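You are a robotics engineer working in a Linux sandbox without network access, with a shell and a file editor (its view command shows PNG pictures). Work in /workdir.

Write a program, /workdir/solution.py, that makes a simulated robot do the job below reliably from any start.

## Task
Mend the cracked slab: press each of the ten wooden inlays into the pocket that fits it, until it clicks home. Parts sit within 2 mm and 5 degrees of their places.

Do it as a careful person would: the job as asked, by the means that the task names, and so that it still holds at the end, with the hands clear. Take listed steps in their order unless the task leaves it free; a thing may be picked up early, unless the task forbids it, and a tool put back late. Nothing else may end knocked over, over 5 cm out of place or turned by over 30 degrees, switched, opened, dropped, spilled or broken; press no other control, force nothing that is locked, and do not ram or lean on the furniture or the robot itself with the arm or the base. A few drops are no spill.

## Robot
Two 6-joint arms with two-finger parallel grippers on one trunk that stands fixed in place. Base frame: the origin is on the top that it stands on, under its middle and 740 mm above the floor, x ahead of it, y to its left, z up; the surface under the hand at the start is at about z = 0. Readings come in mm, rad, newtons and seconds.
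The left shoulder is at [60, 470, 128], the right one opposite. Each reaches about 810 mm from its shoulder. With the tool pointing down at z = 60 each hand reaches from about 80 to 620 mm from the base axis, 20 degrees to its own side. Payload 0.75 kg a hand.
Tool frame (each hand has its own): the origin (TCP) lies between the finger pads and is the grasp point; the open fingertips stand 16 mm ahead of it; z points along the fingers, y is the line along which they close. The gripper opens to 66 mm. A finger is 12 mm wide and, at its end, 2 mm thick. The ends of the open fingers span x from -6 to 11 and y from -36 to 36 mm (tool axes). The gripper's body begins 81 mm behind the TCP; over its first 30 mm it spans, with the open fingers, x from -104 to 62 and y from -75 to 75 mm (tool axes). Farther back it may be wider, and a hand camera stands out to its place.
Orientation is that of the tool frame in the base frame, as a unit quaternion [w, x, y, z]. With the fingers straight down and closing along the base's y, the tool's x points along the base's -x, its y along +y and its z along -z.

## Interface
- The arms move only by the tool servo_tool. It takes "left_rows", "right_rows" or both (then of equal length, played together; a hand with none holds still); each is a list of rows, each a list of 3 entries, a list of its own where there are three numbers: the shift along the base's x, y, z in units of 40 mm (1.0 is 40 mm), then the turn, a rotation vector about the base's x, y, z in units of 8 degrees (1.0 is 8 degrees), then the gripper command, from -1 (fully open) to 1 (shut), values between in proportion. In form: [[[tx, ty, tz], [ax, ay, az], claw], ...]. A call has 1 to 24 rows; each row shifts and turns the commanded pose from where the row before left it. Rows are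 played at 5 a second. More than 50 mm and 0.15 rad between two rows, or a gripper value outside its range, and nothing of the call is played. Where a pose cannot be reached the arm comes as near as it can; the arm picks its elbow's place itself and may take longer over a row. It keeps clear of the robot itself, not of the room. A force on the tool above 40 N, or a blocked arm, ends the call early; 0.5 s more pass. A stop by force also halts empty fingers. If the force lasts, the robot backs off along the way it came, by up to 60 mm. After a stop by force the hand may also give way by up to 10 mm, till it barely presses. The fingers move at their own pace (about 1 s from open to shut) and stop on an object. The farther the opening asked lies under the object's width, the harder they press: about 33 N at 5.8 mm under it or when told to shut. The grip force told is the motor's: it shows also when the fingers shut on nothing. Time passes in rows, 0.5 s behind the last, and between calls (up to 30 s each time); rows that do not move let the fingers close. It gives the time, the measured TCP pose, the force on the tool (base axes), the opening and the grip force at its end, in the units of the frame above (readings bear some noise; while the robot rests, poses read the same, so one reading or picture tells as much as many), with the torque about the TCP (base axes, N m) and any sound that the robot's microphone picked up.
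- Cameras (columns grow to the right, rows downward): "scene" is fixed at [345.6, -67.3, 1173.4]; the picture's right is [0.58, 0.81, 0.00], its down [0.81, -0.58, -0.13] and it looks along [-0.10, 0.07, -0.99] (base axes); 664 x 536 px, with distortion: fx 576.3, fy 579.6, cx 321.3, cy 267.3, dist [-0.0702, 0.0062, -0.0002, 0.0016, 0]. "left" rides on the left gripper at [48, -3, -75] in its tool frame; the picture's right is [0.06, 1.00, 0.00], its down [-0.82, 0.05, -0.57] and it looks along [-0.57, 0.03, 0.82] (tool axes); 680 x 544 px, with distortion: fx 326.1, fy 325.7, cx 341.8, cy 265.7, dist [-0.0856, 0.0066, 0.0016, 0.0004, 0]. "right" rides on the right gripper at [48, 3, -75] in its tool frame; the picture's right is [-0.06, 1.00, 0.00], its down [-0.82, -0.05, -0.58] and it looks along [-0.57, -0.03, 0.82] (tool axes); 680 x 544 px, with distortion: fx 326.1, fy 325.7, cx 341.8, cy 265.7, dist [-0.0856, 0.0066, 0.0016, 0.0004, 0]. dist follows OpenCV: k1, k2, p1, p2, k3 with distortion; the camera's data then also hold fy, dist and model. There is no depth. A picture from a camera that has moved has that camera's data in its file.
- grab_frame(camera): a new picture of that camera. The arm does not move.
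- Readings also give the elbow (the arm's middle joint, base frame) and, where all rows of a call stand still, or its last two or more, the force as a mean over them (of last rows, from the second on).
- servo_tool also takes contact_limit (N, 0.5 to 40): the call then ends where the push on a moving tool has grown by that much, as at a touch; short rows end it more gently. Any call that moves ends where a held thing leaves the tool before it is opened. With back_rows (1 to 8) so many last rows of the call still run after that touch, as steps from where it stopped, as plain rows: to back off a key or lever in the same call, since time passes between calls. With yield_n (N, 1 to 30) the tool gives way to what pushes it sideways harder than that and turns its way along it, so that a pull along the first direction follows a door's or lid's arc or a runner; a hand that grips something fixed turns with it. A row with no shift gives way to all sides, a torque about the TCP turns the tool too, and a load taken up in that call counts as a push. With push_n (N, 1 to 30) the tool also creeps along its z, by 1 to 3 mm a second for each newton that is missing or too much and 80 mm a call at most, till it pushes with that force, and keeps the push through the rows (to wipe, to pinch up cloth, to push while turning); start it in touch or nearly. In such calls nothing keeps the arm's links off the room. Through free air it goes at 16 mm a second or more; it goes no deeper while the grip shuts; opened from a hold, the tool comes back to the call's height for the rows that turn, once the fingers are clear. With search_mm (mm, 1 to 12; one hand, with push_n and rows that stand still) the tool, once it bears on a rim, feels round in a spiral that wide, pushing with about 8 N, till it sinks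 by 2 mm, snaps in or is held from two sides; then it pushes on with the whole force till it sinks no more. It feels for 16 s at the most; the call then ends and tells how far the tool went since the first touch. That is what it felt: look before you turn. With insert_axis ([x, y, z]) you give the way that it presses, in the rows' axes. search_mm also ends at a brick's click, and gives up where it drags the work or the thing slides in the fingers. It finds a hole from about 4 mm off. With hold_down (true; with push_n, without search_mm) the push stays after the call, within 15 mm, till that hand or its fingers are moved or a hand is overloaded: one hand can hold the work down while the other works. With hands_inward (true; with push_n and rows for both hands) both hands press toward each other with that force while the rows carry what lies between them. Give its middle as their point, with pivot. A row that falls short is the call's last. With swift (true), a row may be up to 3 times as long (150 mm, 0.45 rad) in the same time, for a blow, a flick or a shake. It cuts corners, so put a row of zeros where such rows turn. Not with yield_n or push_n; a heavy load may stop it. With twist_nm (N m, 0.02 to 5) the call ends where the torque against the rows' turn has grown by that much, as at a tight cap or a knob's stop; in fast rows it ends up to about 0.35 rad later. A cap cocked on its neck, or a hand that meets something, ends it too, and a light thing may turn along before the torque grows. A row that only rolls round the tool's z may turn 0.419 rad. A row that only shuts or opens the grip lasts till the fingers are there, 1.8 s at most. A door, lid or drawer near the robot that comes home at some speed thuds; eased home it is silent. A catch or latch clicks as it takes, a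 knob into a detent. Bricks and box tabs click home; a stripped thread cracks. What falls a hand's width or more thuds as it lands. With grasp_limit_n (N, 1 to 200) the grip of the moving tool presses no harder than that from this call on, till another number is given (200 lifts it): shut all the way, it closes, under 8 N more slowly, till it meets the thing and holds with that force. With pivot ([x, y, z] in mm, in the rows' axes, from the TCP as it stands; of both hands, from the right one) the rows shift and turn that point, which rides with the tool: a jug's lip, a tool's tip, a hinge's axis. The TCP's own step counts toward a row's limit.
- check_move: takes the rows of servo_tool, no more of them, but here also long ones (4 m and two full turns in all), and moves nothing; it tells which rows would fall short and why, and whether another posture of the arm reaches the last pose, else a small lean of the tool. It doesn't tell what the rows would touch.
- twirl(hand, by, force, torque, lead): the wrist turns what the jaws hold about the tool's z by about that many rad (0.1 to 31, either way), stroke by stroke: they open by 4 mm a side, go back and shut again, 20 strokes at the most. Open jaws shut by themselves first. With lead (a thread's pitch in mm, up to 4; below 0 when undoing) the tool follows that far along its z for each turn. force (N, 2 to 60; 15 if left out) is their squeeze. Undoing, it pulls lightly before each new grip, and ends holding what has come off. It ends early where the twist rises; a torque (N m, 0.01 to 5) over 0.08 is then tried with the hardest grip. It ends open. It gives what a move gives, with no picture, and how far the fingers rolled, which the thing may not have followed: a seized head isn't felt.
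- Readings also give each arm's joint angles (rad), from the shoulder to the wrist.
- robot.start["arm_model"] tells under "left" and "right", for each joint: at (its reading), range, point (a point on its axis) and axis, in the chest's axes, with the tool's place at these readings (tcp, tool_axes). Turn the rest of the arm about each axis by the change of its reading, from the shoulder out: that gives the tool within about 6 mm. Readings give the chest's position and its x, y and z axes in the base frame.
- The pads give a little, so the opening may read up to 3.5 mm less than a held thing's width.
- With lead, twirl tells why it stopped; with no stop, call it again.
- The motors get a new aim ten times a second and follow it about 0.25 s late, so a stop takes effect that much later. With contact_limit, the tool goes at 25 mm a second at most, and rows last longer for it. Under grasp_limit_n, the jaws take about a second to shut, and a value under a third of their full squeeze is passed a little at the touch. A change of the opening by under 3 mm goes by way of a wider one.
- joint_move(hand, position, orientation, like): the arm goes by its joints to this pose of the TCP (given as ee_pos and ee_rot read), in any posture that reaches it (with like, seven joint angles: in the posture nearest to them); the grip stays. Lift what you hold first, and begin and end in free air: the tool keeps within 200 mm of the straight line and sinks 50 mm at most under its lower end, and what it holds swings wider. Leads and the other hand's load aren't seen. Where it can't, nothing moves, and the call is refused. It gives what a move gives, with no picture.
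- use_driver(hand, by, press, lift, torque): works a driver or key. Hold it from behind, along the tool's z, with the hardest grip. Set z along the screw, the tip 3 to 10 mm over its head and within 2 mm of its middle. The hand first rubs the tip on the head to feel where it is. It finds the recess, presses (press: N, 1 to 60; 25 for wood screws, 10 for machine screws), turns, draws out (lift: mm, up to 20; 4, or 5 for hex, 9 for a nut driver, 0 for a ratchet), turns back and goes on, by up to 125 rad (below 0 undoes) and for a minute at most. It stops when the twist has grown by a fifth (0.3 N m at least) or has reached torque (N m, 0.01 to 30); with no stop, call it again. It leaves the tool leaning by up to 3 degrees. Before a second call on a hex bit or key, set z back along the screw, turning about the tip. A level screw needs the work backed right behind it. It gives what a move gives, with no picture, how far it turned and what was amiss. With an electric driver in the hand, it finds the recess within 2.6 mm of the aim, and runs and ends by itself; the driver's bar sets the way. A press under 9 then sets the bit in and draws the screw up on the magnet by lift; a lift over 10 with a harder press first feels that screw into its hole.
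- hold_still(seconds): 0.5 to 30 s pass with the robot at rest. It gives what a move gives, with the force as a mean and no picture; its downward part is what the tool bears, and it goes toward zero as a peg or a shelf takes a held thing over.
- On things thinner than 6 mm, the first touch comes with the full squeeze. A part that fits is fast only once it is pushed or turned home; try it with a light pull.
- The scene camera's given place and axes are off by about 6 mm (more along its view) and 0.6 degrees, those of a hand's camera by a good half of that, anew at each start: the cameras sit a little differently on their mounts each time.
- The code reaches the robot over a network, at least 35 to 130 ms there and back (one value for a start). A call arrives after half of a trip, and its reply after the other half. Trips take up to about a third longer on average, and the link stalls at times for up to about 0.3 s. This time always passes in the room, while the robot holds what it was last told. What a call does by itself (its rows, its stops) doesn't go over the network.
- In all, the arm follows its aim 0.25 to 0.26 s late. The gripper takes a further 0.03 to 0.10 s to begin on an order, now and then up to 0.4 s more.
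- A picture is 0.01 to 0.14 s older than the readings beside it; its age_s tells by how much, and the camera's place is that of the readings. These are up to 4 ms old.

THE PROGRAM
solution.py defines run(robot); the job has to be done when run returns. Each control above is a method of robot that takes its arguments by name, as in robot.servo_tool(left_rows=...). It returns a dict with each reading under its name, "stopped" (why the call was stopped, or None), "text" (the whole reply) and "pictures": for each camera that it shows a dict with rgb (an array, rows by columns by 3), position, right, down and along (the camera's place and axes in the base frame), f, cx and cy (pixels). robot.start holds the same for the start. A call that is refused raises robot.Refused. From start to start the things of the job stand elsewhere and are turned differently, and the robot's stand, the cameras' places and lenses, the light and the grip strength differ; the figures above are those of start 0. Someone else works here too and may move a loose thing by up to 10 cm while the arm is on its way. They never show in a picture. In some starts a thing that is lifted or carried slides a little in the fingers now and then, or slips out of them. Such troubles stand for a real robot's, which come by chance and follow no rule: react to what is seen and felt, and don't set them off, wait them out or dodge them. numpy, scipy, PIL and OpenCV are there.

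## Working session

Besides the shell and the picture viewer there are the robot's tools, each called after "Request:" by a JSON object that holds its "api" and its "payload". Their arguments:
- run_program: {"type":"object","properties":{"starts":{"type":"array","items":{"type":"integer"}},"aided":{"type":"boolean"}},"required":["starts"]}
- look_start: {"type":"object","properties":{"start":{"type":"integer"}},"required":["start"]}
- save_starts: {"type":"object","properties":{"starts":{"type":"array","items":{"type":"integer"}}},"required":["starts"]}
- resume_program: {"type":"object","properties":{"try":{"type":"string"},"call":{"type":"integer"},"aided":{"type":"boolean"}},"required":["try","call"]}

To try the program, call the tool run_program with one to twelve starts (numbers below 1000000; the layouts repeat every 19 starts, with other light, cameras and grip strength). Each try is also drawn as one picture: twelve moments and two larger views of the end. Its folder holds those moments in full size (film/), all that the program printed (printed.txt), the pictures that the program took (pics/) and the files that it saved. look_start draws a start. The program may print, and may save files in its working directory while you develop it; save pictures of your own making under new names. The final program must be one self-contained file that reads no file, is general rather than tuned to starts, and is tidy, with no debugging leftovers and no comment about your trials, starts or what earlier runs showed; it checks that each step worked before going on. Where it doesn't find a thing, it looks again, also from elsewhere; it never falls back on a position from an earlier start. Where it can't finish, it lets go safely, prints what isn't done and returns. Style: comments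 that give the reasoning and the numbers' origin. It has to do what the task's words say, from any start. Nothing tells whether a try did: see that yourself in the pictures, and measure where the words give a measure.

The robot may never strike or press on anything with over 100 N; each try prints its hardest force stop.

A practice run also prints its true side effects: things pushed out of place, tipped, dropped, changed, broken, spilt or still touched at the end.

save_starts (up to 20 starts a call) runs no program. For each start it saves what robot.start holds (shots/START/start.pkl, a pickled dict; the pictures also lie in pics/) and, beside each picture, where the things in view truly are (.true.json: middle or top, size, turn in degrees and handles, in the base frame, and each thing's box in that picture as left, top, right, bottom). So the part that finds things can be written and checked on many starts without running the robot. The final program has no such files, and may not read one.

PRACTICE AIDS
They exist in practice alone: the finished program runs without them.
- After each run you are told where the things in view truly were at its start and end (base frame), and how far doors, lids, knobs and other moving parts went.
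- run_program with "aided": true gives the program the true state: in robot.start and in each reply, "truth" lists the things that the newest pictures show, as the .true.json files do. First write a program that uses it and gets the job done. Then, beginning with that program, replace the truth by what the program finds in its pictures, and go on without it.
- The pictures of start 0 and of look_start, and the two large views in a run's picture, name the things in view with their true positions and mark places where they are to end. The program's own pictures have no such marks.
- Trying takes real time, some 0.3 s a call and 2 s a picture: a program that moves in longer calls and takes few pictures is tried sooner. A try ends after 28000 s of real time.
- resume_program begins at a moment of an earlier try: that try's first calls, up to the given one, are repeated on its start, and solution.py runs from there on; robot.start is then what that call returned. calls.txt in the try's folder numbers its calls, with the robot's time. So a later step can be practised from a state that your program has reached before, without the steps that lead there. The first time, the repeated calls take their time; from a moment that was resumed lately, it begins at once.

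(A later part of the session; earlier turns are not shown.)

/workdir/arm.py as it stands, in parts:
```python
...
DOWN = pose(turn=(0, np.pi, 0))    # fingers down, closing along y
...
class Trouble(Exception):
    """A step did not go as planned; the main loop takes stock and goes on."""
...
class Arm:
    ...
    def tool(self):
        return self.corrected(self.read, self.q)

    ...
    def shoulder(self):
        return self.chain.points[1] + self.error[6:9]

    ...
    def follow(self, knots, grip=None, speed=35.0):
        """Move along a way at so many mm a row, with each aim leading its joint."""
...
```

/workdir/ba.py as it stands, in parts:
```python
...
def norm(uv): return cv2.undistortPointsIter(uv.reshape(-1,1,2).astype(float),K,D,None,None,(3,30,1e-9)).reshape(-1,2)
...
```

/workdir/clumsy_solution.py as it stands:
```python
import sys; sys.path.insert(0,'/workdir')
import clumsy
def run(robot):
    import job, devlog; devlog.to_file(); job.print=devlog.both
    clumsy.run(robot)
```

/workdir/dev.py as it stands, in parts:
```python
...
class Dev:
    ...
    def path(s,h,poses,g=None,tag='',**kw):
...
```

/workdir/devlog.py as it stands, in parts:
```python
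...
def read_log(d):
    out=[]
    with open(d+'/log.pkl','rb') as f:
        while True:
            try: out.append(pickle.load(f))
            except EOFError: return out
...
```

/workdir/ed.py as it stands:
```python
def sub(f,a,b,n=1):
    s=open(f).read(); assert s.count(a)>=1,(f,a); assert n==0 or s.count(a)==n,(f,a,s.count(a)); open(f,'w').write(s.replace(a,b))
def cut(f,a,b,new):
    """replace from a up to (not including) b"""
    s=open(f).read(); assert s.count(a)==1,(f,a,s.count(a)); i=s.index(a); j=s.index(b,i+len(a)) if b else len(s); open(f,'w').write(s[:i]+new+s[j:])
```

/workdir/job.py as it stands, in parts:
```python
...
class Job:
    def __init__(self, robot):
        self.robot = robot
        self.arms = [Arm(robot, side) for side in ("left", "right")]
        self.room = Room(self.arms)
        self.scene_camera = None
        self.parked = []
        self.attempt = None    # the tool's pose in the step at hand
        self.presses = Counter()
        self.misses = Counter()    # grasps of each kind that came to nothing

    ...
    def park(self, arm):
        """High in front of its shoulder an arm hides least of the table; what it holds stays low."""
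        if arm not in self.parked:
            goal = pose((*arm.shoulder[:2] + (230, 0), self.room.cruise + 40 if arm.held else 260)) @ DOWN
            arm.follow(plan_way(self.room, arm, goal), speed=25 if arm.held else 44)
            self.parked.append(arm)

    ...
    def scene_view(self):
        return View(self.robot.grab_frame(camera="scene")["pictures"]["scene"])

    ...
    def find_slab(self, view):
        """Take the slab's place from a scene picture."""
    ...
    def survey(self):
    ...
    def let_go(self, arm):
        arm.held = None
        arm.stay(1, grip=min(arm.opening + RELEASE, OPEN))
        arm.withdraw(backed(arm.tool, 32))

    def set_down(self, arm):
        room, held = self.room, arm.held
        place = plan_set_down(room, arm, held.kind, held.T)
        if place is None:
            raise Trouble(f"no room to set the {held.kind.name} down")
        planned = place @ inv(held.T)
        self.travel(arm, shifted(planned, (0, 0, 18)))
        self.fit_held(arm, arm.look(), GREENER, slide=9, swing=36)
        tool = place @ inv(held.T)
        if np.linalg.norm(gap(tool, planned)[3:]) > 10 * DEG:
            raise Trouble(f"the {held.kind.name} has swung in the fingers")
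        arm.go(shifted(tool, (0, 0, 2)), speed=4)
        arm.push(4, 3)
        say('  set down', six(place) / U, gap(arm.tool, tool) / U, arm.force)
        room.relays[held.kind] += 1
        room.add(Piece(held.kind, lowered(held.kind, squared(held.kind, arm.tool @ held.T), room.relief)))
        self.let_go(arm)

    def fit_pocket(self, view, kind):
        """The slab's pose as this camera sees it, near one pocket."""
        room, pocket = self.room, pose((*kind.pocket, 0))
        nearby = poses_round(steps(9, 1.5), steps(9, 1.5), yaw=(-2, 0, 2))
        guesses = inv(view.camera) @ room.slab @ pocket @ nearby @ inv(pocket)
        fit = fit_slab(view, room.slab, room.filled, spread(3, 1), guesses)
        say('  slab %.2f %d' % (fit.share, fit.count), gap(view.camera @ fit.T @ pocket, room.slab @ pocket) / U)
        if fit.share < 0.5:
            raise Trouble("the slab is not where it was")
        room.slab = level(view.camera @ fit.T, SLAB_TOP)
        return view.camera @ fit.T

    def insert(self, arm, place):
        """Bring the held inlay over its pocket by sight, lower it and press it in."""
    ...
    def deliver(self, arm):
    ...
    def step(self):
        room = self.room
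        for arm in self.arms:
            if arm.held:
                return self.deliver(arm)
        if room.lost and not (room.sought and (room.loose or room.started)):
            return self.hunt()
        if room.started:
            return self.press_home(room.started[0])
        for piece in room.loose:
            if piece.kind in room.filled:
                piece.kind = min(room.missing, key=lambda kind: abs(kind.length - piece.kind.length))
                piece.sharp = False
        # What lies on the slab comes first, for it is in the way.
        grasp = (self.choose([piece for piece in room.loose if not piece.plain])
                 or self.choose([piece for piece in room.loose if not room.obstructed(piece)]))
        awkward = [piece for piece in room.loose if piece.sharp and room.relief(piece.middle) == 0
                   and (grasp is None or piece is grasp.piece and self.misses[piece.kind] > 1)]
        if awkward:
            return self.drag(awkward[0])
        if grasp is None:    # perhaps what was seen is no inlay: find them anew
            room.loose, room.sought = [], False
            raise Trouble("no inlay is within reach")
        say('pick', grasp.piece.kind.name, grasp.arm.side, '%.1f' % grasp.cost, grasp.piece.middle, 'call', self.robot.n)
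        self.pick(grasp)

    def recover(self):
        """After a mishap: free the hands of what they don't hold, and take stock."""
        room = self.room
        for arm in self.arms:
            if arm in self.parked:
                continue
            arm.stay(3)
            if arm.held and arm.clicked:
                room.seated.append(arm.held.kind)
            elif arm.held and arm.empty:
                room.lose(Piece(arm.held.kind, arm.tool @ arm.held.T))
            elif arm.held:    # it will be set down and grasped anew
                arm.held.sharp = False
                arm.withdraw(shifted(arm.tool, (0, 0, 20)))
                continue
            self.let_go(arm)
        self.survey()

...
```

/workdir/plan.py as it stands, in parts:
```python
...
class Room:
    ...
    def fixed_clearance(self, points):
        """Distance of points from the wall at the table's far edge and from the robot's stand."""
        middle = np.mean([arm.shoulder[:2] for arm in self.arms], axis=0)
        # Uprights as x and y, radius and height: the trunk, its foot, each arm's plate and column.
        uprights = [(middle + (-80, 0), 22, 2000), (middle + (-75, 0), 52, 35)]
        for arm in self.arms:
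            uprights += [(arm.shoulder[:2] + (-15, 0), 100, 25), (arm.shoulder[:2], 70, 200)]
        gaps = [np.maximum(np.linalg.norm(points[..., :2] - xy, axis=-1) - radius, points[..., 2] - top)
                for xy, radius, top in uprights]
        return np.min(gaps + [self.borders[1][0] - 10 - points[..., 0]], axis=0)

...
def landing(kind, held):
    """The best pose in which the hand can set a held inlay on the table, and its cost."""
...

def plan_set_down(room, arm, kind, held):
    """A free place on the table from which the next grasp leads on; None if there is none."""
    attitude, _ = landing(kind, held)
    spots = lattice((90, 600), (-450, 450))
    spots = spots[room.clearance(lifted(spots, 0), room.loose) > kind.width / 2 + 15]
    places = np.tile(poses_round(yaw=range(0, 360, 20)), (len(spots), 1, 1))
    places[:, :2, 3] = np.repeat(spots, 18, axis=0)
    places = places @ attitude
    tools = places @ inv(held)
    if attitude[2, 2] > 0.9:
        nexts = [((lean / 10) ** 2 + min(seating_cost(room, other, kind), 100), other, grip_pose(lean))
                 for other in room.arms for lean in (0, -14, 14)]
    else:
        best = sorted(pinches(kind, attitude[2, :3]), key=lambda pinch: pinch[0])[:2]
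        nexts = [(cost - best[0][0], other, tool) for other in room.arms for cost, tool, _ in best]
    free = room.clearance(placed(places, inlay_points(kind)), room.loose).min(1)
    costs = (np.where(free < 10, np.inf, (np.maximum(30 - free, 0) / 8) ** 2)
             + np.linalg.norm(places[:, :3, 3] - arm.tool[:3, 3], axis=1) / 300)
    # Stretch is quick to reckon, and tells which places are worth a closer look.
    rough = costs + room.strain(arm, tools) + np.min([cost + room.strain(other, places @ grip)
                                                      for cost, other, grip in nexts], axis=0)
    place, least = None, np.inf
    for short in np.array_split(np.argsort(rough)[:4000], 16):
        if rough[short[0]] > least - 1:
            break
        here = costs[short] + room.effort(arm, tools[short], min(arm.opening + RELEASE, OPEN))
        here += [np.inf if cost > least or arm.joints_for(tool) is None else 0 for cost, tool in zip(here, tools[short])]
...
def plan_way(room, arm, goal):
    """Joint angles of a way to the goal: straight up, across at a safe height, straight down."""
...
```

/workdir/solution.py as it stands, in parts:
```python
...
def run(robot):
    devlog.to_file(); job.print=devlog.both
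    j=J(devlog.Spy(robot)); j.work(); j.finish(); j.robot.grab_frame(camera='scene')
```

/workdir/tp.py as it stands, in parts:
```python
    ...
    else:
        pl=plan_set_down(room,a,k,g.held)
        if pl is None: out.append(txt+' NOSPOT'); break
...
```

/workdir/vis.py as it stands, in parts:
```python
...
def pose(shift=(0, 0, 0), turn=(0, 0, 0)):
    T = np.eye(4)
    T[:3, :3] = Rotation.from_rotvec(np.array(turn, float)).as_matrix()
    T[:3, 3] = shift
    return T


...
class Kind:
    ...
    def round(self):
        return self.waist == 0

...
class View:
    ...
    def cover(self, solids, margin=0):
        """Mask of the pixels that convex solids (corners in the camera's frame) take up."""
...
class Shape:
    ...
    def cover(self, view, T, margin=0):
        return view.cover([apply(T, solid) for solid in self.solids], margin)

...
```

Request:
{"api": "run_program", "payload": {"starts": [1068,1069], "aided": true}}

```text
start 1068: the program crashed; ended at 0 s after 0 calls; force stops 0; side effects: none; picture: runs/035_start1068/film.png
truly, at the start (base frame, mm): butterfly inlay middle [572.0, -122.0, 11.0], turned 67.0 degrees; butterfly inlay middle [126.0, 188.0, 11.0], turned -137.0 degrees; butterfly inlay middle [627.0, 69.0, 11.0], turned 111.0 degrees; butterfly inlay middle [208.0, -514.0, 11.0], turned -22.0 degrees; butterfly inlay middle [454.0, 356.0, 11.0], turned -1.0 degrees; butterfly inlay middle [420.0, -459.0, 11.0], turned 27.0 degrees; butterfly inlay middle [296.0, 231.0, 11.0], turned 108.0 degrees; round inlay middle [229.0, 243.0, 11.0], turned 88.0 degrees; round inlay middle [385.0, -396.0, 11.0], turned 10.0 degrees; round inlay middle [512.0, 34.0, 11.0], turned -13.0 degrees; cracked slab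 middle [368.0, -50.0, 15.0], turned -90.0 degrees
truly, at the end (base frame, mm): butterfly inlay middle [572.0, -122.0, 11.0], turned 67.0 degrees; butterfly inlay middle [126.0, 188.0, 11.0], turned -137.0 degrees; butterfly inlay middle [627.0, 69.0, 11.0], turned 111.0 degrees; butterfly inlay middle [208.0, -514.0, 11.0], turned -22.0 degrees; butterfly inlay middle [454.0, 356.0, 11.0], turned -1.0 degrees; butterfly inlay middle [420.0, -459.0, 11.0], turned 27.0 degrees; butterfly inlay middle [296.0, 231.0, 11.0], turned 108.0 degrees; round inlay middle [229.0, 243.0, 11.0], turned 88.0 degrees; round inlay middle [385.0, -396.0, 11.0], turned 10.0 degrees; round inlay middle [512.0, 34.0, 11.0], turned -13.0 degrees; cracked slab middle [368.0, -50.0, 15.0], turned -90.0 degrees
Traceback (most recent call last):
  File "/workdir/job.py", line 552, in work
    checkpoint(self)  # dev
    ~~~~~~~~~~^^^^^^
  File "/workdir/devlog.py", line 42, in checkpoint
    with open('states.pkl','ab') as f: pickle.dump((r.n,pickle.dumps(job)),f)
                                                        ~~~~~~~~~~~~^^^^^
_pickle.PicklingError: Can't pickle <class '<run_path>.J'>: import of module '<run_path>' failed

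During handling of the above exception, another exception occurred:

Traceback (most recent call last):
  File "solution.py", line 9, in run
    j=J(devlog.Spy(robot)); j.work(); j.finish(); j.robot.grab_frame(camera='scene')
                            ~~~~~~^^
  File "/workdir/job.py", line 556, in work
    except (Trouble, self.robot.Refused) as trouble:
                     ^^^^^^^^^^^^^^^^^^
AttributeError: 'NoneType' object has no attribute 'Refused'

start 1069: the program crashed; ended at 0 s after 0 calls; force stops 0; side effects: none; picture: runs/035_start1069/film.png
truly, at the start (base frame, mm): butterfly inlay middle [504.0, -486.0, 11.0], turned -153.0 degrees; butterfly inlay middle [128.0, 62.0, 11.0], turned -135.0 degrees; butterfly inlay middle [360.0, 232.0, 11.0], turned -144.0 degrees; butterfly inlay middle [190.0, -14.0, 11.0], turned 79.0 degrees; butterfly inlay middle [253.0, 259.0, 11.0], turned 109.0 degrees; butterfly inlay middle [447.0, -365.0, 11.0], turned -132.0 degrees; butterfly inlay middle [406.0, 325.0, 11.0], turned -41.0 degrees; round inlay middle [592.0, -69.0, 11.0], turned 118.0 degrees; round inlay middle [392.0, -489.0, 11.0], turned -43.0 degrees; round inlay middle [338.0, -295.0, 11.0], turned -87.0 degrees; cracked slab middle [368.0, -50.0, 15.0], turned -90.0 degrees
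truly, at the end (base frame, mm): butterfly inlay middle [504.0, -486.0, 11.0], turned -153.0 degrees; butterfly inlay middle [128.0, 62.0, 11.0], turned -135.0 degrees; butterfly inlay middle [360.0, 232.0, 11.0], turned -144.0 degrees; butterfly inlay middle [190.0, -14.0, 11.0], turned 79.0 degrees; butterfly inlay middle [253.0, 259.0, 11.0], turned 109.0 degrees; butterfly inlay middle [447.0, -365.0, 11.0], turned -132.0 degrees; butterfly inlay middle [406.0, 325.0, 11.0], turned -41.0 degrees; round inlay middle [592.0, -69.0, 11.0], turned 118.0 degrees; round inlay middle [392.0, -489.0, 11.0], turned -43.0 degrees; round inlay middle [338.0, -295.0, 11.0], turned -87.0 degrees; cracked slab middle [368.0, -50.0, 15.0], turned -90.0 degrees
Traceback (most recent call last):
  File "/workdir/job.py", line 552, in work
    checkpoint(self)  # dev
    ~~~~~~~~~~^^^^^^
  File "/workdir/devlog.py", line 42, in checkpoint
    with open('states.pkl','ab') as f: pickle.dump((r.n,pickle.dumps(job)),f)
                                                        ~~~~~~~~~~~~^^^^^
_pickle.PicklingError: Can't pickle <class '<run_path>.J'>: import of module '<run_path>' failed

During handling of the above exception, another exception occurred:

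Traceback (most recent call last):
  File "solution.py", line 9, in run
    j=J(devlog.Spy(robot)); j.work(); j.finish(); j.robot.grab_frame(camera='scene')
                            ~~~~~~^^
  File "/workdir/job.py", line 556, in work
    except (Trouble, self.robot.Refused) as trouble:
                     ^^^^^^^^^^^^^^^^^^
AttributeError: 'NoneType' object has no attribute 'Refused'
```

```bash
cd /workdir && sed -i 's/devlog.to_file();/devlog.SAVE=False; devlog.to_file();/' solution.py && cat solution.py
```

```text
import sys; sys.path.insert(0,'/workdir')
import job, devlog
class J(job.Job):
    def step(self):
        if not any(a.held for a in self.arms): self.robot.grab_frame(camera='scene')
        super().step()
def run(robot):
    devlog.SAVE=False; devlog.to_file(); job.print=devlog.both
    j=J(devlog.Spy(robot)); j.work(); j.finish(); j.robot.grab_frame(camera='scene')
```

Request:
{"api": "run_program", "payload": {"starts": [1068,1069], "aided": true}}

```text
start 1068: the program ran to its end; ended at 982 s after 666 calls; force stops 0; side effects: none; picture: runs/036_start1068/film.png
truly, at the start (base frame, mm): butterfly inlay middle [572.0, -122.0, 11.0], turned 67.0 degrees; butterfly inlay middle [126.0, 188.0, 11.0], turned -137.0 degrees; butterfly inlay middle [627.0, 69.0, 11.0], turned 111.0 degrees; butterfly inlay middle [208.0, -514.0, 11.0], turned -22.0 degrees; butterfly inlay middle [454.0, 356.0, 11.0], turned -1.0 degrees; butterfly inlay middle [420.0, -459.0, 11.0], turned 27.0 degrees; butterfly inlay middle [296.0, 231.0, 11.0], turned 108.0 degrees; round inlay middle [229.0, 243.0, 11.0], turned 88.0 degrees; round inlay middle [385.0, -396.0, 11.0], turned 10.0 degrees; round inlay middle [512.0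, 34.0, 11.0], turned -13.0 degrees; cracked slab middle [368.0, -50.0, 15.0], turned -90.0 degrees
truly, at the end (base frame, mm): butterfly inlay middle [164.0, 478.0, 11.0], turned 6.0 degrees; butterfly inlay middle [357.0, 80.0, 29.0], turned 90.0 degrees; butterfly inlay middle [364.0, 25.0, 29.0], turned 89.0 degrees; butterfly inlay middle [364.0, -27.0, 29.0], turned 90.0 degrees; butterfly inlay middle [379.0, -79.0, 29.0], turned 89.0 degrees; butterfly inlay middle [369.0, -131.0, 29.0], turned 90.0 degrees; butterfly inlay middle [368.0, -179.0, 29.0], turned 89.0 degrees; round inlay middle [408.0, -233.0, 29.0], turned 117.0 degrees; round inlay middle [326.0, -226.0, 29.0], turned 10.0 degrees; round inlay middle [431.0, -29.0, 29.0], turned -24.0 degrees
Trying again: the butterfly 56 has slid in the fingers
Trying again: the butterfly 88 has swung in the fingers
Trying again: stopped in row 1 (left hand): the held thing left the tool; the commanded pose is now the measured one
Trying again: the fingers don't get round the butterfly 80
Trying again: the butterfly 88 is out of reach
Trying again: the butterfly 88 is out of reach
Trying again: the butterfly 88 is out of reach
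Trying again: the butterfly 88 is out of reach
Trying again: the butterfly 88 is out of reach
Trying again: the butterfly 88 is out of reach
Trying again: the butterfly 88 is out of reach
Trying again: the butterfly 88 is out of reach
Trying again: the butterfly 88 is out of reach
Trying again: the butterfly 88 is out of reach
Trying again: the butterfly 88 is out of reach
Trying again: the butterfly 88 is out of reach
Trying again: the butterfly 88 is out of reach
Trying again: the butterfly 88 is out of reach
Trying again: the butterfly 88 is out of reach
Trying again: the butterfly 88 is out of reach
Trying again: the butterfly 88 is out of reach
Not done: butterfly 88

start 1069: the program ran to its end; ended at 691 s after 450 calls; force stops 0; side effects: none; picture: runs/036_start1069/film.png
truly, at the start (base frame, mm): butterfly inlay middle [504.0, -486.0, 11.0], turned -153.0 degrees; butterfly inlay middle [128.0, 62.0, 11.0], turned -135.0 degrees; butterfly inlay middle [360.0, 232.0, 11.0], turned -144.0 degrees; butterfly inlay middle [190.0, -14.0, 11.0], turned 79.0 degrees; butterfly inlay middle [253.0, 259.0, 11.0], turned 109.0 degrees; butterfly inlay middle [447.0, -365.0, 11.0], turned -132.0 degrees; butterfly inlay middle [406.0, 325.0, 11.0], turned -41.0 degrees; round inlay middle [592.0, -69.0, 11.0], turned 118.0 degrees; round inlay middle [392.0, -489.0, 11.0], turned -43.0 degrees; round inlay middle [338.0, -295.0, 11.0], turned -87.0 degrees; cracked slab middle [368.0, -50.0, 15.0], turned -90.0 degrees
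truly, at the end (base frame, mm): butterfly inlay middle [373.0, 136.0, 29.0], turned 90.0 degrees; butterfly inlay middle [357.0, 81.0, 29.0], turned 90.0 degrees; butterfly inlay middle [365.0, 27.0, 29.0], turned -90.0 degrees; butterfly inlay middle [365.0, -25.0, 29.0], turned 90.0 degrees; butterfly inlay middle [381.0, -77.0, 29.0], turned -90.0 degrees; butterfly inlay middle [371.0, -129.0, 29.0], turned 90.0 degrees; butterfly inlay middle [371.0, -177.0, 29.0], turned -89.0 degrees; round inlay middle [410.0, -231.0, 29.0], turned 62.0 degrees; round inlay middle [328.0, -225.0, 29.0], turned -43.0 degrees; round inlay middle [433.0, -27.0, 29.0], turned -37.0 degrees
Trying again: the round 16 has slid in the fingers
Trying again: the fingers don't get round the round 30
All ten inlays are home.
```

```bash
cd /workdir && n=$(grep -n "88 has swung" runs/036_start1068/say.txt | head -1 | cut -d: -f1); sed -n "$((n-22)),$((n+22))p" runs/036_start1068/say.txt | cut -c1-200; python - <<'E'
import sys; sys.path.insert(0,'/workdir')
from devlog import *
for d in ('036_start1068','036_start1069'):
    last=None
    for n,name,kw,r in read_log('/workdir/runs/'+d):
        if name=='grab_frame' and kw['camera']=='scene':
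            t=r['truth']; t=t['things'] if isinstance(t,dict) else t
            s=(len(t),sum(abs(x['centre'][2]-29)<1.5 for x in t if 'centre' in x),any('slab' in x['name'] for x in t))
            if s!=last: print(d,n,s)
            last=s
print(t[0])
E
```

```text
    #365 537.6 stopped in row 2 (right hand): it sank and bears again, or is held from two sides; the commanded pose is now the measured one ['heard: snap']
      push 12 search_mm [356.  -14.8  48.3] [ 0.1 -0.5 -0.4] True
  searched [  1.1  -0.3 -12.   -1.7   0.9   0.8]
      push 2 [356.  -14.7  48.3] [0.3 0.9 5.4] True
pick butterfly 88 right 16.8 [ 570.9 -107.2   11. ] call 370
  examine butterfly 88 0.97 287 [-0.8  0.6 -0.1  0.3 -0.5 -1.5]
  refit 0.97 290 [ 0.1  0.5  0.   0.5 -0.6 -0. ]
      settled 4 [-0.4 -1.1 -0.9 -0.1  0.8 -0.3]
  shut 14.3 12.8
  held 0.99 127 [-0.8  0.   0.7  0.4  0.4 -0.6]
deliver butterfly 88 inf 10.2
  held 0.99 155 [-0.  -0.  -0.  -0.1 -0.1 -0. ]
      push 3 [212.3 -13.9  28.2] [ 0.5 -1.   9.6] False
  set down [211.4 -12.2   0.    0.    0.   60. ] [ 2.1  0.1  0.2  0.6 -0.2 -0.1] [ 0.5 -1.   9.6]
pick butterfly 88 left 0.0 [213.6 -11.9  11. ] call 390
  examine butterfly 88 0.99 339 [-0.7 -0.7  1.9 -0.2 -0.1 -0. ]
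  refit 0.95 274 [ 0.1  0.3 -0.7  0.5  0.1  0.1]
      settled 0 [-0.9  0.8 -0.3 -0.  -0.2 -0.1]
  shut 13.9 12.8
  held 1.00 138 [-3.9 -0.4 -5.3 -1.3 11.1  0.8]
deliver butterfly 88 0.0 14.5
  held 1.00 162 [-4.7 -0.4 -5.4 -1.2 13.   0.7]
Trying again: the butterfly 88 has swung in the fingers
    #405 597.4 stopped in row 1 (left hand): the held thing left the tool; the commanded pose is now the measured one []
Trying again: stopped in row 1 (left hand): the held thing left the tool; the commanded pose is now the measured one
  scene slab 0.92 [ 0.6  0.8 -0.8  0.  -0.   0. ]
survey [('b80', 625, 84), ('b88', 158, 491)]
  scene slab 0.91 [-0.1  0.  -0.8  0.   0.  -0. ]
survey [('b80', 625, 84), ('b88', 158, 491)]
hunt [157.9 491.3]
  examine butterfly 88 0.92 292 [ 2.7 -1.8  1.8  0.1  1.5  0.4]
pick butterfly 80 left 30.7 [625.2  84.   11. ] call 416
  examine butterfly 80 0.99 272 [ 2.4 -0.3 -2.2 -1.  -0.9  1.1]
  refit 0.98 267 [-0.7 -0.4  0.1 -1.2 -1.   0. ]
      settled 2 [-1.3  0.8 -0.4  0.1  0.6  0.2]
  shut 10.9 9.6
  held 0.97 95 [-0.2  0.1  1.1  0.3  0.3  0.4]
deliver butterfly 80 0.0 9.7
  held 0.90 106 [ 0.1 -0.  -0.3 -0.1 -0.1 -0. ]
      push 3 [504.4 214.7  26.6] [-1.5  2.5  7.6] False
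  set down [ 502.9  206.8    0.    -0.    -0.  -100. ] [ 0.3  1.1 -1.1 -0.6  0.1 -0.3] [-1.5  2.5  7.6]
pick butterfly 80 left 0.5 [503.1 207.7  11. ] call 434
  examine butterfly 80 1.00 209 [-0.6  0.2 -0.6  0.2  1.1 -1.4]
  refit 1.00 207 [-0.7  0.3 -0.1  0.6  0.8 -0. ]
      unsettled [ 0.3 -1.   5.  -0.9 -0.7  0.1]
036_start1068 1 (11, 0, True)
036_start1068 21 (10, 0, False)
036_start1068 49 (10, 1, True)
036_start1068 83 (11, 2, True)
036_start1068 136 (11, 3, True)
036_start1068 180 (10, 4, True)
036_start1068 196 (11, 4, True)
036_start1068 242 (11, 5, True)
036_start1068 287 (11, 6, True)
036_start1068 330 (11, 7, True)
036_start1068 370 (11, 8, True)
036_start1068 410 (10, 8, False)
036_start1068 434 (11, 8, True)
036_start1068 450 (10, 8, False)
036_start1068 485 (11, 9, True)
036_start1068 490 (10, 9, False)
036_start1069 1 (11, 0, True)
036_start1069 21 (10, 0, False)
036_start1069 42 (11, 1, True)
036_start1069 63 (11, 2, True)
036_start1069 90 (11, 3, True)
036_start1069 131 (11, 4, True)
036_start1069 166 (11, 5, True)
036_start1069 236 (11, 6, True)
036_start1069 281 (11, 7, True)
036_start1069 325 (11, 8, True)
036_start1069 372 (11, 9, True)
036_start1069 407 (10, 9, False)
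036_start1069 450 (10, 10, False)
{'name': 'butterfly inlay', 'centre': [373.0, 136.0, 29.0], 'size': [31.0, 88.0, 22.0], 'yaw': 90.0, 'tilt': 0, 'foot_top_z': [18.0, 40.0]}
```

```bash
cd /workdir && python - <<'E'
import sys; sys.path.insert(0,'/workdir')
from devlog import *
for n,name,kw,r in read_log('/workdir/runs/036_start1068'):
    if 392<=n<=410:
        t=r.get('truth') or []; t=t['things'] if isinstance(t,dict) else t
        b=[(x['centre'],x['yaw'],x['tilt']) for x in t if 88 in np.round(x['size']) ]
        print(n,name,[len(v) for k,v in kw.items() if 'rows' in k],r.get('clock'),r.get('left_ee_pos'),r.get('left_gripper_width'),r.get('left_grasp_force'),r['stopped'],b,[l for l in r['text'].split('\n') if 'heard' in l])
E
grep -c "has slid\|has swung\|left the tool\|slipped" runs/029*/say.txt runs/025*/say.txt | tr '\n' ' '
```

```text
392 servo_tool [18] 579.8 [213.8, -16.5, 94.0] 66.0 0.0 None [([216.0, -24.0, 11.0], 150.0, 0)] []
393 grab_frame [] None None None None None [([216.0, -24.0, 11.0], 150.0, 0)] []
394 servo_tool [3] 581.4 [218.6, -20.7, 53.0] 46.9 0.0 None [([216.0, -24.0, 11.0], 150.0, 0)] []
395 grab_frame [] None None None None None [([216.0, -24.0, 11.0], 150.0, 0)] []
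396 servo_tool [4] 583.0 [218.1, -21.0, 33.4] 33.0 0.0 None [([216.0, -24.0, 11.0], 150.0, 0)] []
397 servo_tool [1] 584.2 [217.2, -21.4, 32.5] 13.9 31.7 None [([217.0, -25.0, 11.0], 150.0, 0)] []
398 servo_tool [4] 585.6 [217.8, -21.5, 46.6] 13.9 32.6 None [([216.0, -27.0, 19.0], 151.0, 11)] []
399 grab_frame [] None None None None None [([216.0, -27.0, 19.0], 151.0, 11)] []
400 servo_tool [8] 588.4 [216.0, -21.1, 56.5] 13.6 31.6 None [([217.0, -28.0, 29.0], 170.0, 14)] []
401 grab_frame [] None None None None None [([217.0, -28.0, 29.0], 170.0, 14)] []
402 servo_tool [3] 589.9 [215.8, -20.9, 56.1] 13.6 31.9 None [([217.0, -28.0, 28.0], 170.0, 14)] []
403 servo_tool [3] 591.1 [215.5, -20.4, 72.2] 13.6 31.9 None [([216.0, -27.0, 45.0], 170.0, 13)] []
404 servo_tool [24] 596.6 [290.3, 460.2, 110.5] 12.6 32.3 None [([280.0, 462.0, 86.0], 91.0, 22)] []
405 servo_tool [1] 597.4 [290.1, 460.2, 110.7] 0.0 24.9 stopped in row 1 (left hand): the held thing left the tool; the commanded pose is now the measured one [([164.0, 478.0, 11.0], 6.0, 180)] []
406 servo_tool [3] 598.5 [290.1, 460.2, 110.7] 0.0 24.7 None [([164.0, 478.0, 11.0], 6.0, 180)] []
407 servo_tool [1] 599.8 [290.7, 460.0, 110.6] 20.1 0.1 None [([164.0, 478.0, 11.0], 6.0, 180)] []
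408 servo_tool [4] 601.1 [291.4, 460.0, 141.5] 20.1 0.0 None [([164.0, 478.0, 11.0], 6.0, 180)] []
409 servo_tool [4] 602.6 [289.7, 465.5, 258.7] 20.1 0.1 None [([164.0, 478.0, 11.0], 6.0, 180)] []
410 grab_frame [] None None None None None [([164.0, 478.0, 11.0], 6.0, 180)] []
runs/029_start1020/say.txt:3 runs/029_start1021/say.txt:4 runs/029_start1022/say.txt:4 runs/029_start1023/say.txt:0 runs/029_start1024/say.txt:0 runs/029_start1025/say.txt:7 runs/029_start1027/say.txt:1 runs/029_start1029/say.txt:1 runs/029_start1032/say.txt:7 runs/029_start1034/say.txt:3 runs/029_start1035/say.txt:1 runs/029_start1036/say.txt:0 runs/025_start1007/say.txt:0 runs/025_start1008/say.txt:1 runs/025_start1009/say.txt:1 runs/025_start1010/say.txt:1 runs/025_start1011/say.txt:0 runs/025_start1012/say.txt:0 runs/025_start1013/say.txt:0 runs/025_start1014/say.txt:0 runs/025_start1015/say.txt:2 runs/025_start1016/say.txt:1 runs/025_start1017/say.txt:0 runs/025_start1018/say.txt:4 
```

```bash
cd /workdir && python - <<'E'
from ed import *
sub('job.py','''        """High in front of its shoulder an arm hides least of the table; what it holds stays low."""
        if arm not in self.parked:
            goal = pose((*arm.shoulder[:2] + (230, 0), self.room.cruise + 40 if arm.held else 260)) @ DOWN
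            arm.follow(plan_way(self.room, arm, goal), speed=25 if arm.held else 44)
''','''        """High in front of its shoulder an arm hides least of the table."""
        if arm not in self.parked:
            arm.follow(plan_way(self.room, arm, pose((*arm.shoulder[:2] + (230, 0), 260)) @ DOWN), speed=44)
''')
sub('job.py',"""        for arm in self.arms:
            if arm.held:
                view.blocked |= SHAPES[arm.held.kind].cover(view, inv(view.camera) @ arm.tool @ arm.held.T, 8)
        room.borders =""","""        self.surveyed = True
        room.borders =""")
sub('job.py',"""        self.parked = []
""","""        self.parked = []
        self.surveyed = False  # the table has been looked over since the last mishap
""")
sub('job.py',"""            raise Trouble(f"the {held.kind.name} has swung in the fingers")
""","""            return    # it has swung in the fingers, and needs a new plan
""")
sub('job.py',"""        if fit.share < 0.5:
            raise Trouble("the slab is not""","""        if fit.share < 0.5:
            self.find_slab(self.scene_view())
            raise Trouble("the slab is not""")
sub('job.py',"""                return self.deliver(arm)
        if room.lost""","""                return self.deliver(arm)
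        if not self.surveyed:
            return self.survey()
        if room.lost""")
sub('job.py','''        """After a mishap: free the hands of what they don't hold, and take stock."""
        room = self.room
''','''        """After a mishap: draw the hand back from the work, with what it still holds."""
        room, self.surveyed = self.room, False
''')
sub('job.py',"""            self.let_go(arm)
        self.survey()
""","""            self.let_go(arm)
""")
sub('plan.py','''def plan_set_down(room, arm, kind, held):
    """A free place on the table from which the next grasp leads on; None if there is none."""
    attitude, _ = landing(kind, held)
''','''def plan_set_down(room, arm):
    """A free place for the held inlay from which the next grasp leads on; None if there is none."""
    kind, held = arm.held.kind, arm.held.T
    attitude, _ = landing(kind, held)
''')
sub('plan.py',"""    costs = (np.where(free < 10, np.inf, (np.maximum(30 - free, 0) / 8) ** 2)
             + np.linalg.norm(places[:, :3, 3] - arm.tool[:3, 3], axis=1) / 300)
""","""    # From a doubtful grip it may work its way out, so the way there should then be short.
    far = np.linalg.norm(places[:, :3, 3] - arm.tool[:3, 3], axis=1) / (300 if arm.held.sharp else 60)
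    costs = far + np.where(free < 10, np.inf, (np.maximum(30 - free, 0) / 8) ** 2)
""")
sub('job.py',"plan_set_down(room, arm, held.kind, held.T)","plan_set_down(room, arm)")
sub('tp.py',"plan_set_down(room,a,k,g.held)","plan_set_down(room,a)")
E
grep -h -B3 "left the tool\|slipped" runs/025*/say.txt runs/029*/say.txt | grep -v "^--" | cut -c1-110 | head -70; python tp.py 2>&1 | cut -c1-260
```

```text
  shut 12.6 9.9
  held 0.97 90 [-0.2 -0.2  0.  -0.7 -0.5  0.3]
deliver butterfly 48 1.4 14.4
    #247 399.0 stopped in row 7 (right hand): the held thing left the tool; the commanded pose is now the meas
Trying again: stopped in row 7 (right hand): the held thing left the tool; the commanded pose is now the measu
  shut 13.7 12.8
  held 1.00 136 [ 0.1  0.1 -0.8  0.3  0.1  0. ]
deliver butterfly 88 0.0 15.2
    #327 519.6 stopped in row 24 (left hand): the held thing left the tool; the commanded pose is now the meas
Trying again: stopped in row 24 (left hand): the held thing left the tool; the commanded pose is now the measu
  shut 10.3 9.6
  held 0.28 36 [ 0.1 -1.6  0.9 -0.2  1.7 -4.3]
deliver butterfly 80 0.0 14.5
    #52 89.8 stopped in row 1 (left hand): the held thing left the tool; the commanded pose is now the measure
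Trying again: stopped in row 1 (left hand): the held thing left the tool; the commanded pose is now the measur
  shut 14.2 12.5
  held 1.00 91 [ 0.1 -0.  -0.1 -0.1 -0.6  0. ]
deliver butterfly 72 0.4 14.6
    #53 93.0 stopped in row 8 (left hand): the held thing left the tool; the commanded pose is now the measure
Trying again: stopped in row 8 (left hand): the held thing left the tool; the commanded pose is now the measur
  shut 14.2 12.8
  held 1.00 109 [-1.1  0.1 -0.9  0.2 -0.4 -0. ]
deliver butterfly 88 0.0 15.4
    #200 305.4 stopped in row 11 (left hand): the held thing left the tool; the commanded pose is now the meas
Trying again: stopped in row 11 (left hand): the held thing left the tool; the commanded pose is now the measu
  refit 0.90 206 [-0.2  0.   0.2  0.1  0.   0.1]
      settled 0 [ 0.2  0.3  0.  -0.1  0.1  0.1]
  shut 9.6 8.3
Trying again: the butterfly 56 has slipped out
    #29 60.0 stopped in row 1 (right hand): the held thing left the tool; the commanded pose is now the measur
Trying again: stopped in row 1 (right hand): the held thing left the tool; the commanded pose is now the measu
  shut 14.0 12.5
  held 1.00 91 [ 0.9 -0.2 -0.3 -0.6 -0.9 -0. ]
deliver butterfly 72 0.8 14.8
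    #129 204.7 stopped in row 15 (left hand): the held thing left the tool; the commanded pose is now the meas
Trying again: stopped in row 15 (left hand): the held thing left the tool; the commanded pose is now the measu
  refit 0.99 287 [ 0.  -0.2 -0.  -0.1 -0.5 -0.1]
      settled 2 [ 0.4  0.4 -0.8  0.3  0.4  0. ]
  shut 14.0 12.5
Trying again: the butterfly 72 has slipped out
    #147 227.0 stopped in row 1 (left hand): the held thing left the tool; the commanded pose is now the measu
Trying again: stopped in row 1 (left hand): the held thing left the tool; the commanded pose is now the measur
  refit 0.97 222 [ 0.3 -0.4 -0.2 -0.2 -0.6 -0. ]
      settled 0 [-0.8  1.2 -0.7  0.  -0.3 -0.1]
  shut 10.1 8.3
Trying again: the butterfly 56 has slipped out
    #30 67.8 stopped in row 2 (right hand): the held thing left the tool; the commanded pose is now the measur
Trying again: stopped in row 2 (right hand): the held thing left the tool; the commanded pose is now the measu
  refit 1.00 94 [ 0.   0.2  0.5  0.  -0.1  0. ]
      unsettled [-0.1 -0.4  1.   0.3 -0.2 -0. ]
  shut 11.5 7.9
Trying again: the butterfly 40 has slipped out
    #348 538.1 stopped in row 2 (left hand): the held thing left the tool; the commanded pose is now the measu
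Trying again: stopped in row 2 (left hand): the held thing left the tool; the commanded pose is now the measur
0 12 6s gap46 Lb64:0 Lb80:0 Rb56:0 Rr22:0 Lb48:0 Rr30:1/l7 Rr16:3/l-20 Lb72:3/l14 Rb88:9>(162,-36) Lb88:0 Lb40:9>(162,36) Rb40:0
1 12 6s gap42 Lb64:0 Rr22:0 Rb56:0 Lb72:0 Lb48:0 Rr30:2/l14 Lb80:2/l14 Rr16:6/l-20 Rb88:9>(162,-36) Lb88:0 Lb40:9>(162,36) Rb40:0
2 14 9s gap37 Lb64:0 Lb80:0 Lr16:0 Lb72:0 Lb56:1/l7 Lb40:5/l14 Rb88:9>(211,-36) Lb88:0 Rb48:9>(211,-36) Lb48:0 Lr30:9>(187,36) Rr30:0 Rr22:16/l-38ODD>(527,-255) Rr22:0
3 12 6s gap42 Lb64:0 Lb80:0 Rr22:0 Rb56:1/l7 Rb48:2/l7 Rr16:2/l14 Lb72:3/l14 Rr30:5/l20 Rb88:9/l7>(162,-36) Lb88:0 Lb40:11/l14>(162,36) Rb40:0
4 16 12s gap38 Lb64:0 Rb56:0 Rr22:0 Lr16:6/l-20 Lb72:9>(211,36) Rb72:0 Lb40:9>(187,36) Rb40:0 Lr30:9>(187,36) Rr30:0 Rb48:14/l12/o66ODD>(235,-450) Rb48:1/l7 Rb88:17/l-20/o43>(211,-12) Lb88:0 Lb80:31/l-35/o49>(502,206) Lb80:0/l7
5 14 8s gap56 Lb64:0 Rb56:0 Rr22:0 Lb80:0/l7 Rb48:1/l7 Rr16:2/l14 Rb88:9>(211,-36) Lb88:0 Lb72:9>(187,36) Rb72:0 Lb40:9>(211,36) Rb40:0 Rr30:17/l-28>(527,-231) Rr30:0
6 13 6s gap46 Lb64:0 Rb48:0 Rb56:0 Rr22:0 Rr16:0 Rb80:0 Rr30:5/l20 Lb72:9>(162,36) Rb72:0 Lb40:9>(162,36) Rb40:0 Rb88:14/l-38/o35ODD>(162,133) Lb88:0
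7 13 8s gap41 Lb64:0 Rb56:0 Rr22:0 Lb80:1/l7 Rr16:2/l14 Rb72:4/l20 Rb48:7/l-20 Rb88:9>(187,-36) Lb88:0 Lr30:9>(235,12) Rr30:0 Lb40:9/l7>(211,12) Rb40:0
8 12 6s gap32 Lb64:0 Lb80:0 Rr22:0 Rr30:0/l7 Lr16:1/l7 Rb56:1/l-14 Rb48:2/l7 Lb72:3/l14 Rb88:9>(114,-36) Lb88:0 Lb40:12/l20>(162,36) Rb40:0
9 14 8s gap29 Rb56:0 Rr30:0 Rr22:0 Rr16:1/l14 Lb80:2/l7 Rb48:2/l14 Rb88:9>(162,-36) Lb88:0 Lb72:9>(162,36) Rb72:0 Lb40:19/l-38/o62ODD>(162,-133) Rb40:0 Lb64:35/l28/o50/roll12>(478,158) Lb64:0
10 13 7s gap66 Lb64:0 Rb56:0 Rb40:0 Rr22:0 Lb80:0/l7 Rb48:1/l7 Rr16:2/l14 Lr30:10/l7>(235,12) Rr30:0 Rb88:14/l14>(211,-12) Lb88:0 Lb72:15/l-20>(211,12) Rb72:0
11 15 11s gap44 Lb64:0 Rr22:0 Lb80:0/l7 Rr16:2/l14 Rb48:3/l7 Rb88:9>(211,-36) Lb88:0 Lb72:9>(162,36) Rb72:0 Lb40:9>(187,36) Rb40:0 Lr30:9>(235,12) Rr30:0 Rb56:16/l-38/o66ODD>(527,-231) Rb56:0
12 12 6s gap33 Lb64:0 Lb80:0 Lb72:0 Rr22:1/l7 Rb56:2/l7 Lb40:2/l14 Lr30:5/l20 Lr16:9/l20 Rb88:9>(162,-36) Lb88:0 Rb48:9>(162,-36) Lb48:0
13 13 8s gap33 Lb64:0 Lb80:0 Rb56:0 Rr22:0 Rb48:2/l7 Rr16:2/l14 Lb72:3/l14 Rb88:9>(162,-36) Lb88:0 Lb40:9>(114,36) Rb40:0 Lr30:9>(187,36) Rr30:0
14 14 9s gap30 Lb80:0 Rr22:0 Lb64:0/l7 Rb56:0/l7 Lb72:1/l7 Rr30:2/l-14 Rb88:9>(211,-36) Lb88:0 Rb48:9>(187,-36) Lb48:0 Lb40:10/l7>(162,36) Rb40:0 Rr16:10>(235,-12) Lr16:0/l7
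15 13 7s gap48 Lb64:0 Rb56:0 Rr22:0 Rr30:0 Rb48:0/l7 Lb80:1/l7 Rr16:2/l14 Lb40:9>(211,36) Rb40:0 Lb72:12/l14>(211,12) Rb72:0 Rb88:19/l28/o43>(211,-12) Lb88:0
16 13 8s gap48 Lb64:0 Lb80:0 Lb48:0 Rr22:0 Rb56:0/l7 Lb72:2/l14 Lr16:5/l-20 Rb88:9>(162,-36) Lb88:0 Lb40:9>(211,36) Rb40:0 Lr30:9>(187,36) Rr30:0
17 14 10s gap61 Lb64:0 Lb48:0 Rr22:0 Lb80:0/l7 Rb56:1/l-7 Lb72:1/l7 Rb88:9>(187,-36) Lb88:0 Lb40:9>(211,36) Rb40:0 Lr30:9>(187,36) Rr30:0 Rr16:10>(187,-36) Lr16:0/l7
18 12 7s gap22 Lb64:0 Lb80:0 Rb56:0 Rr22:0 Rb48:2/l7 Rr16:2/l14 Lb72:3/l14 Rb40:3/l7 Rb88:9>(114,-36) Lb88:0 Lr30:9>(187,36) Rr30:0
```

```bash
cd /workdir && ls && wc -l vis.py arm.py plan.py job.py build.py dev_solution.py clumsy_solution.py && cat build.py dev_solution.py
```

```text
__pycache__
arm.py
ba.py
ba2.pkl
ba2.py
bak
bak2
bak3
bak4
build.py
cal1.py
cal2.py
cal3.pkl
clumsy.py
clumsy_solution.py
col.py
dev.py
dev_solution.py
devlog.py
e1.py
e2.py
e3.py
e4.py
e5.py
e6.py
ed.py
ends.py
final.py
fing.py
job.py
lay.py
ortho.npy
pics
plan.py
plot.py
runs
shots
show.py
sid.py
sid2.py
sid3.py
solution.py
st.py
start0
t1.py
t2.py
t3.py
t4.py
t5.py
t6.py
t7.py
t8.py
t9.py
tg.py
th.py
th2.py
th3.py
th4.py
ti.py
ti2.py
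to.py
tp.py
tq.py
tr.py
tr2.py
ts.py
tw.py
v
vis.py
xs.npy
   911 vis.py
   358 arm.py
   425 plan.py
   597 job.py
    10 build.py
     5 dev_solution.py
     5 clumsy_solution.py
  2311 total
"""joins the four parts into one file without the development lines"""
import re,ast,sys
out=[]
for f in ('vis','arm','plan','job'):
    for l in open(f+'.py').read().split('\n'):
        if re.match(r'from (vis|arm|plan|devlog) import',l) or l.rstrip().endswith('# dev') or re.match(r'\s*(say|record)\(',l): continue
        out.append(l)
    out.append('')
s=re.sub(r'\n{4,}','\n\n\n','\n'.join(out)).rstrip()+'\n'
ast.parse(s); open('final.py','w').write(s); print(s.count('\n'),'lines; longest',max(map(len,s.split('\n'))))
import sys; sys.path.insert(0,'/workdir')
import job, devlog
def run(robot):
    devlog.to_file(); job.print=devlog.both
    job.run(devlog.Spy(robot))
```

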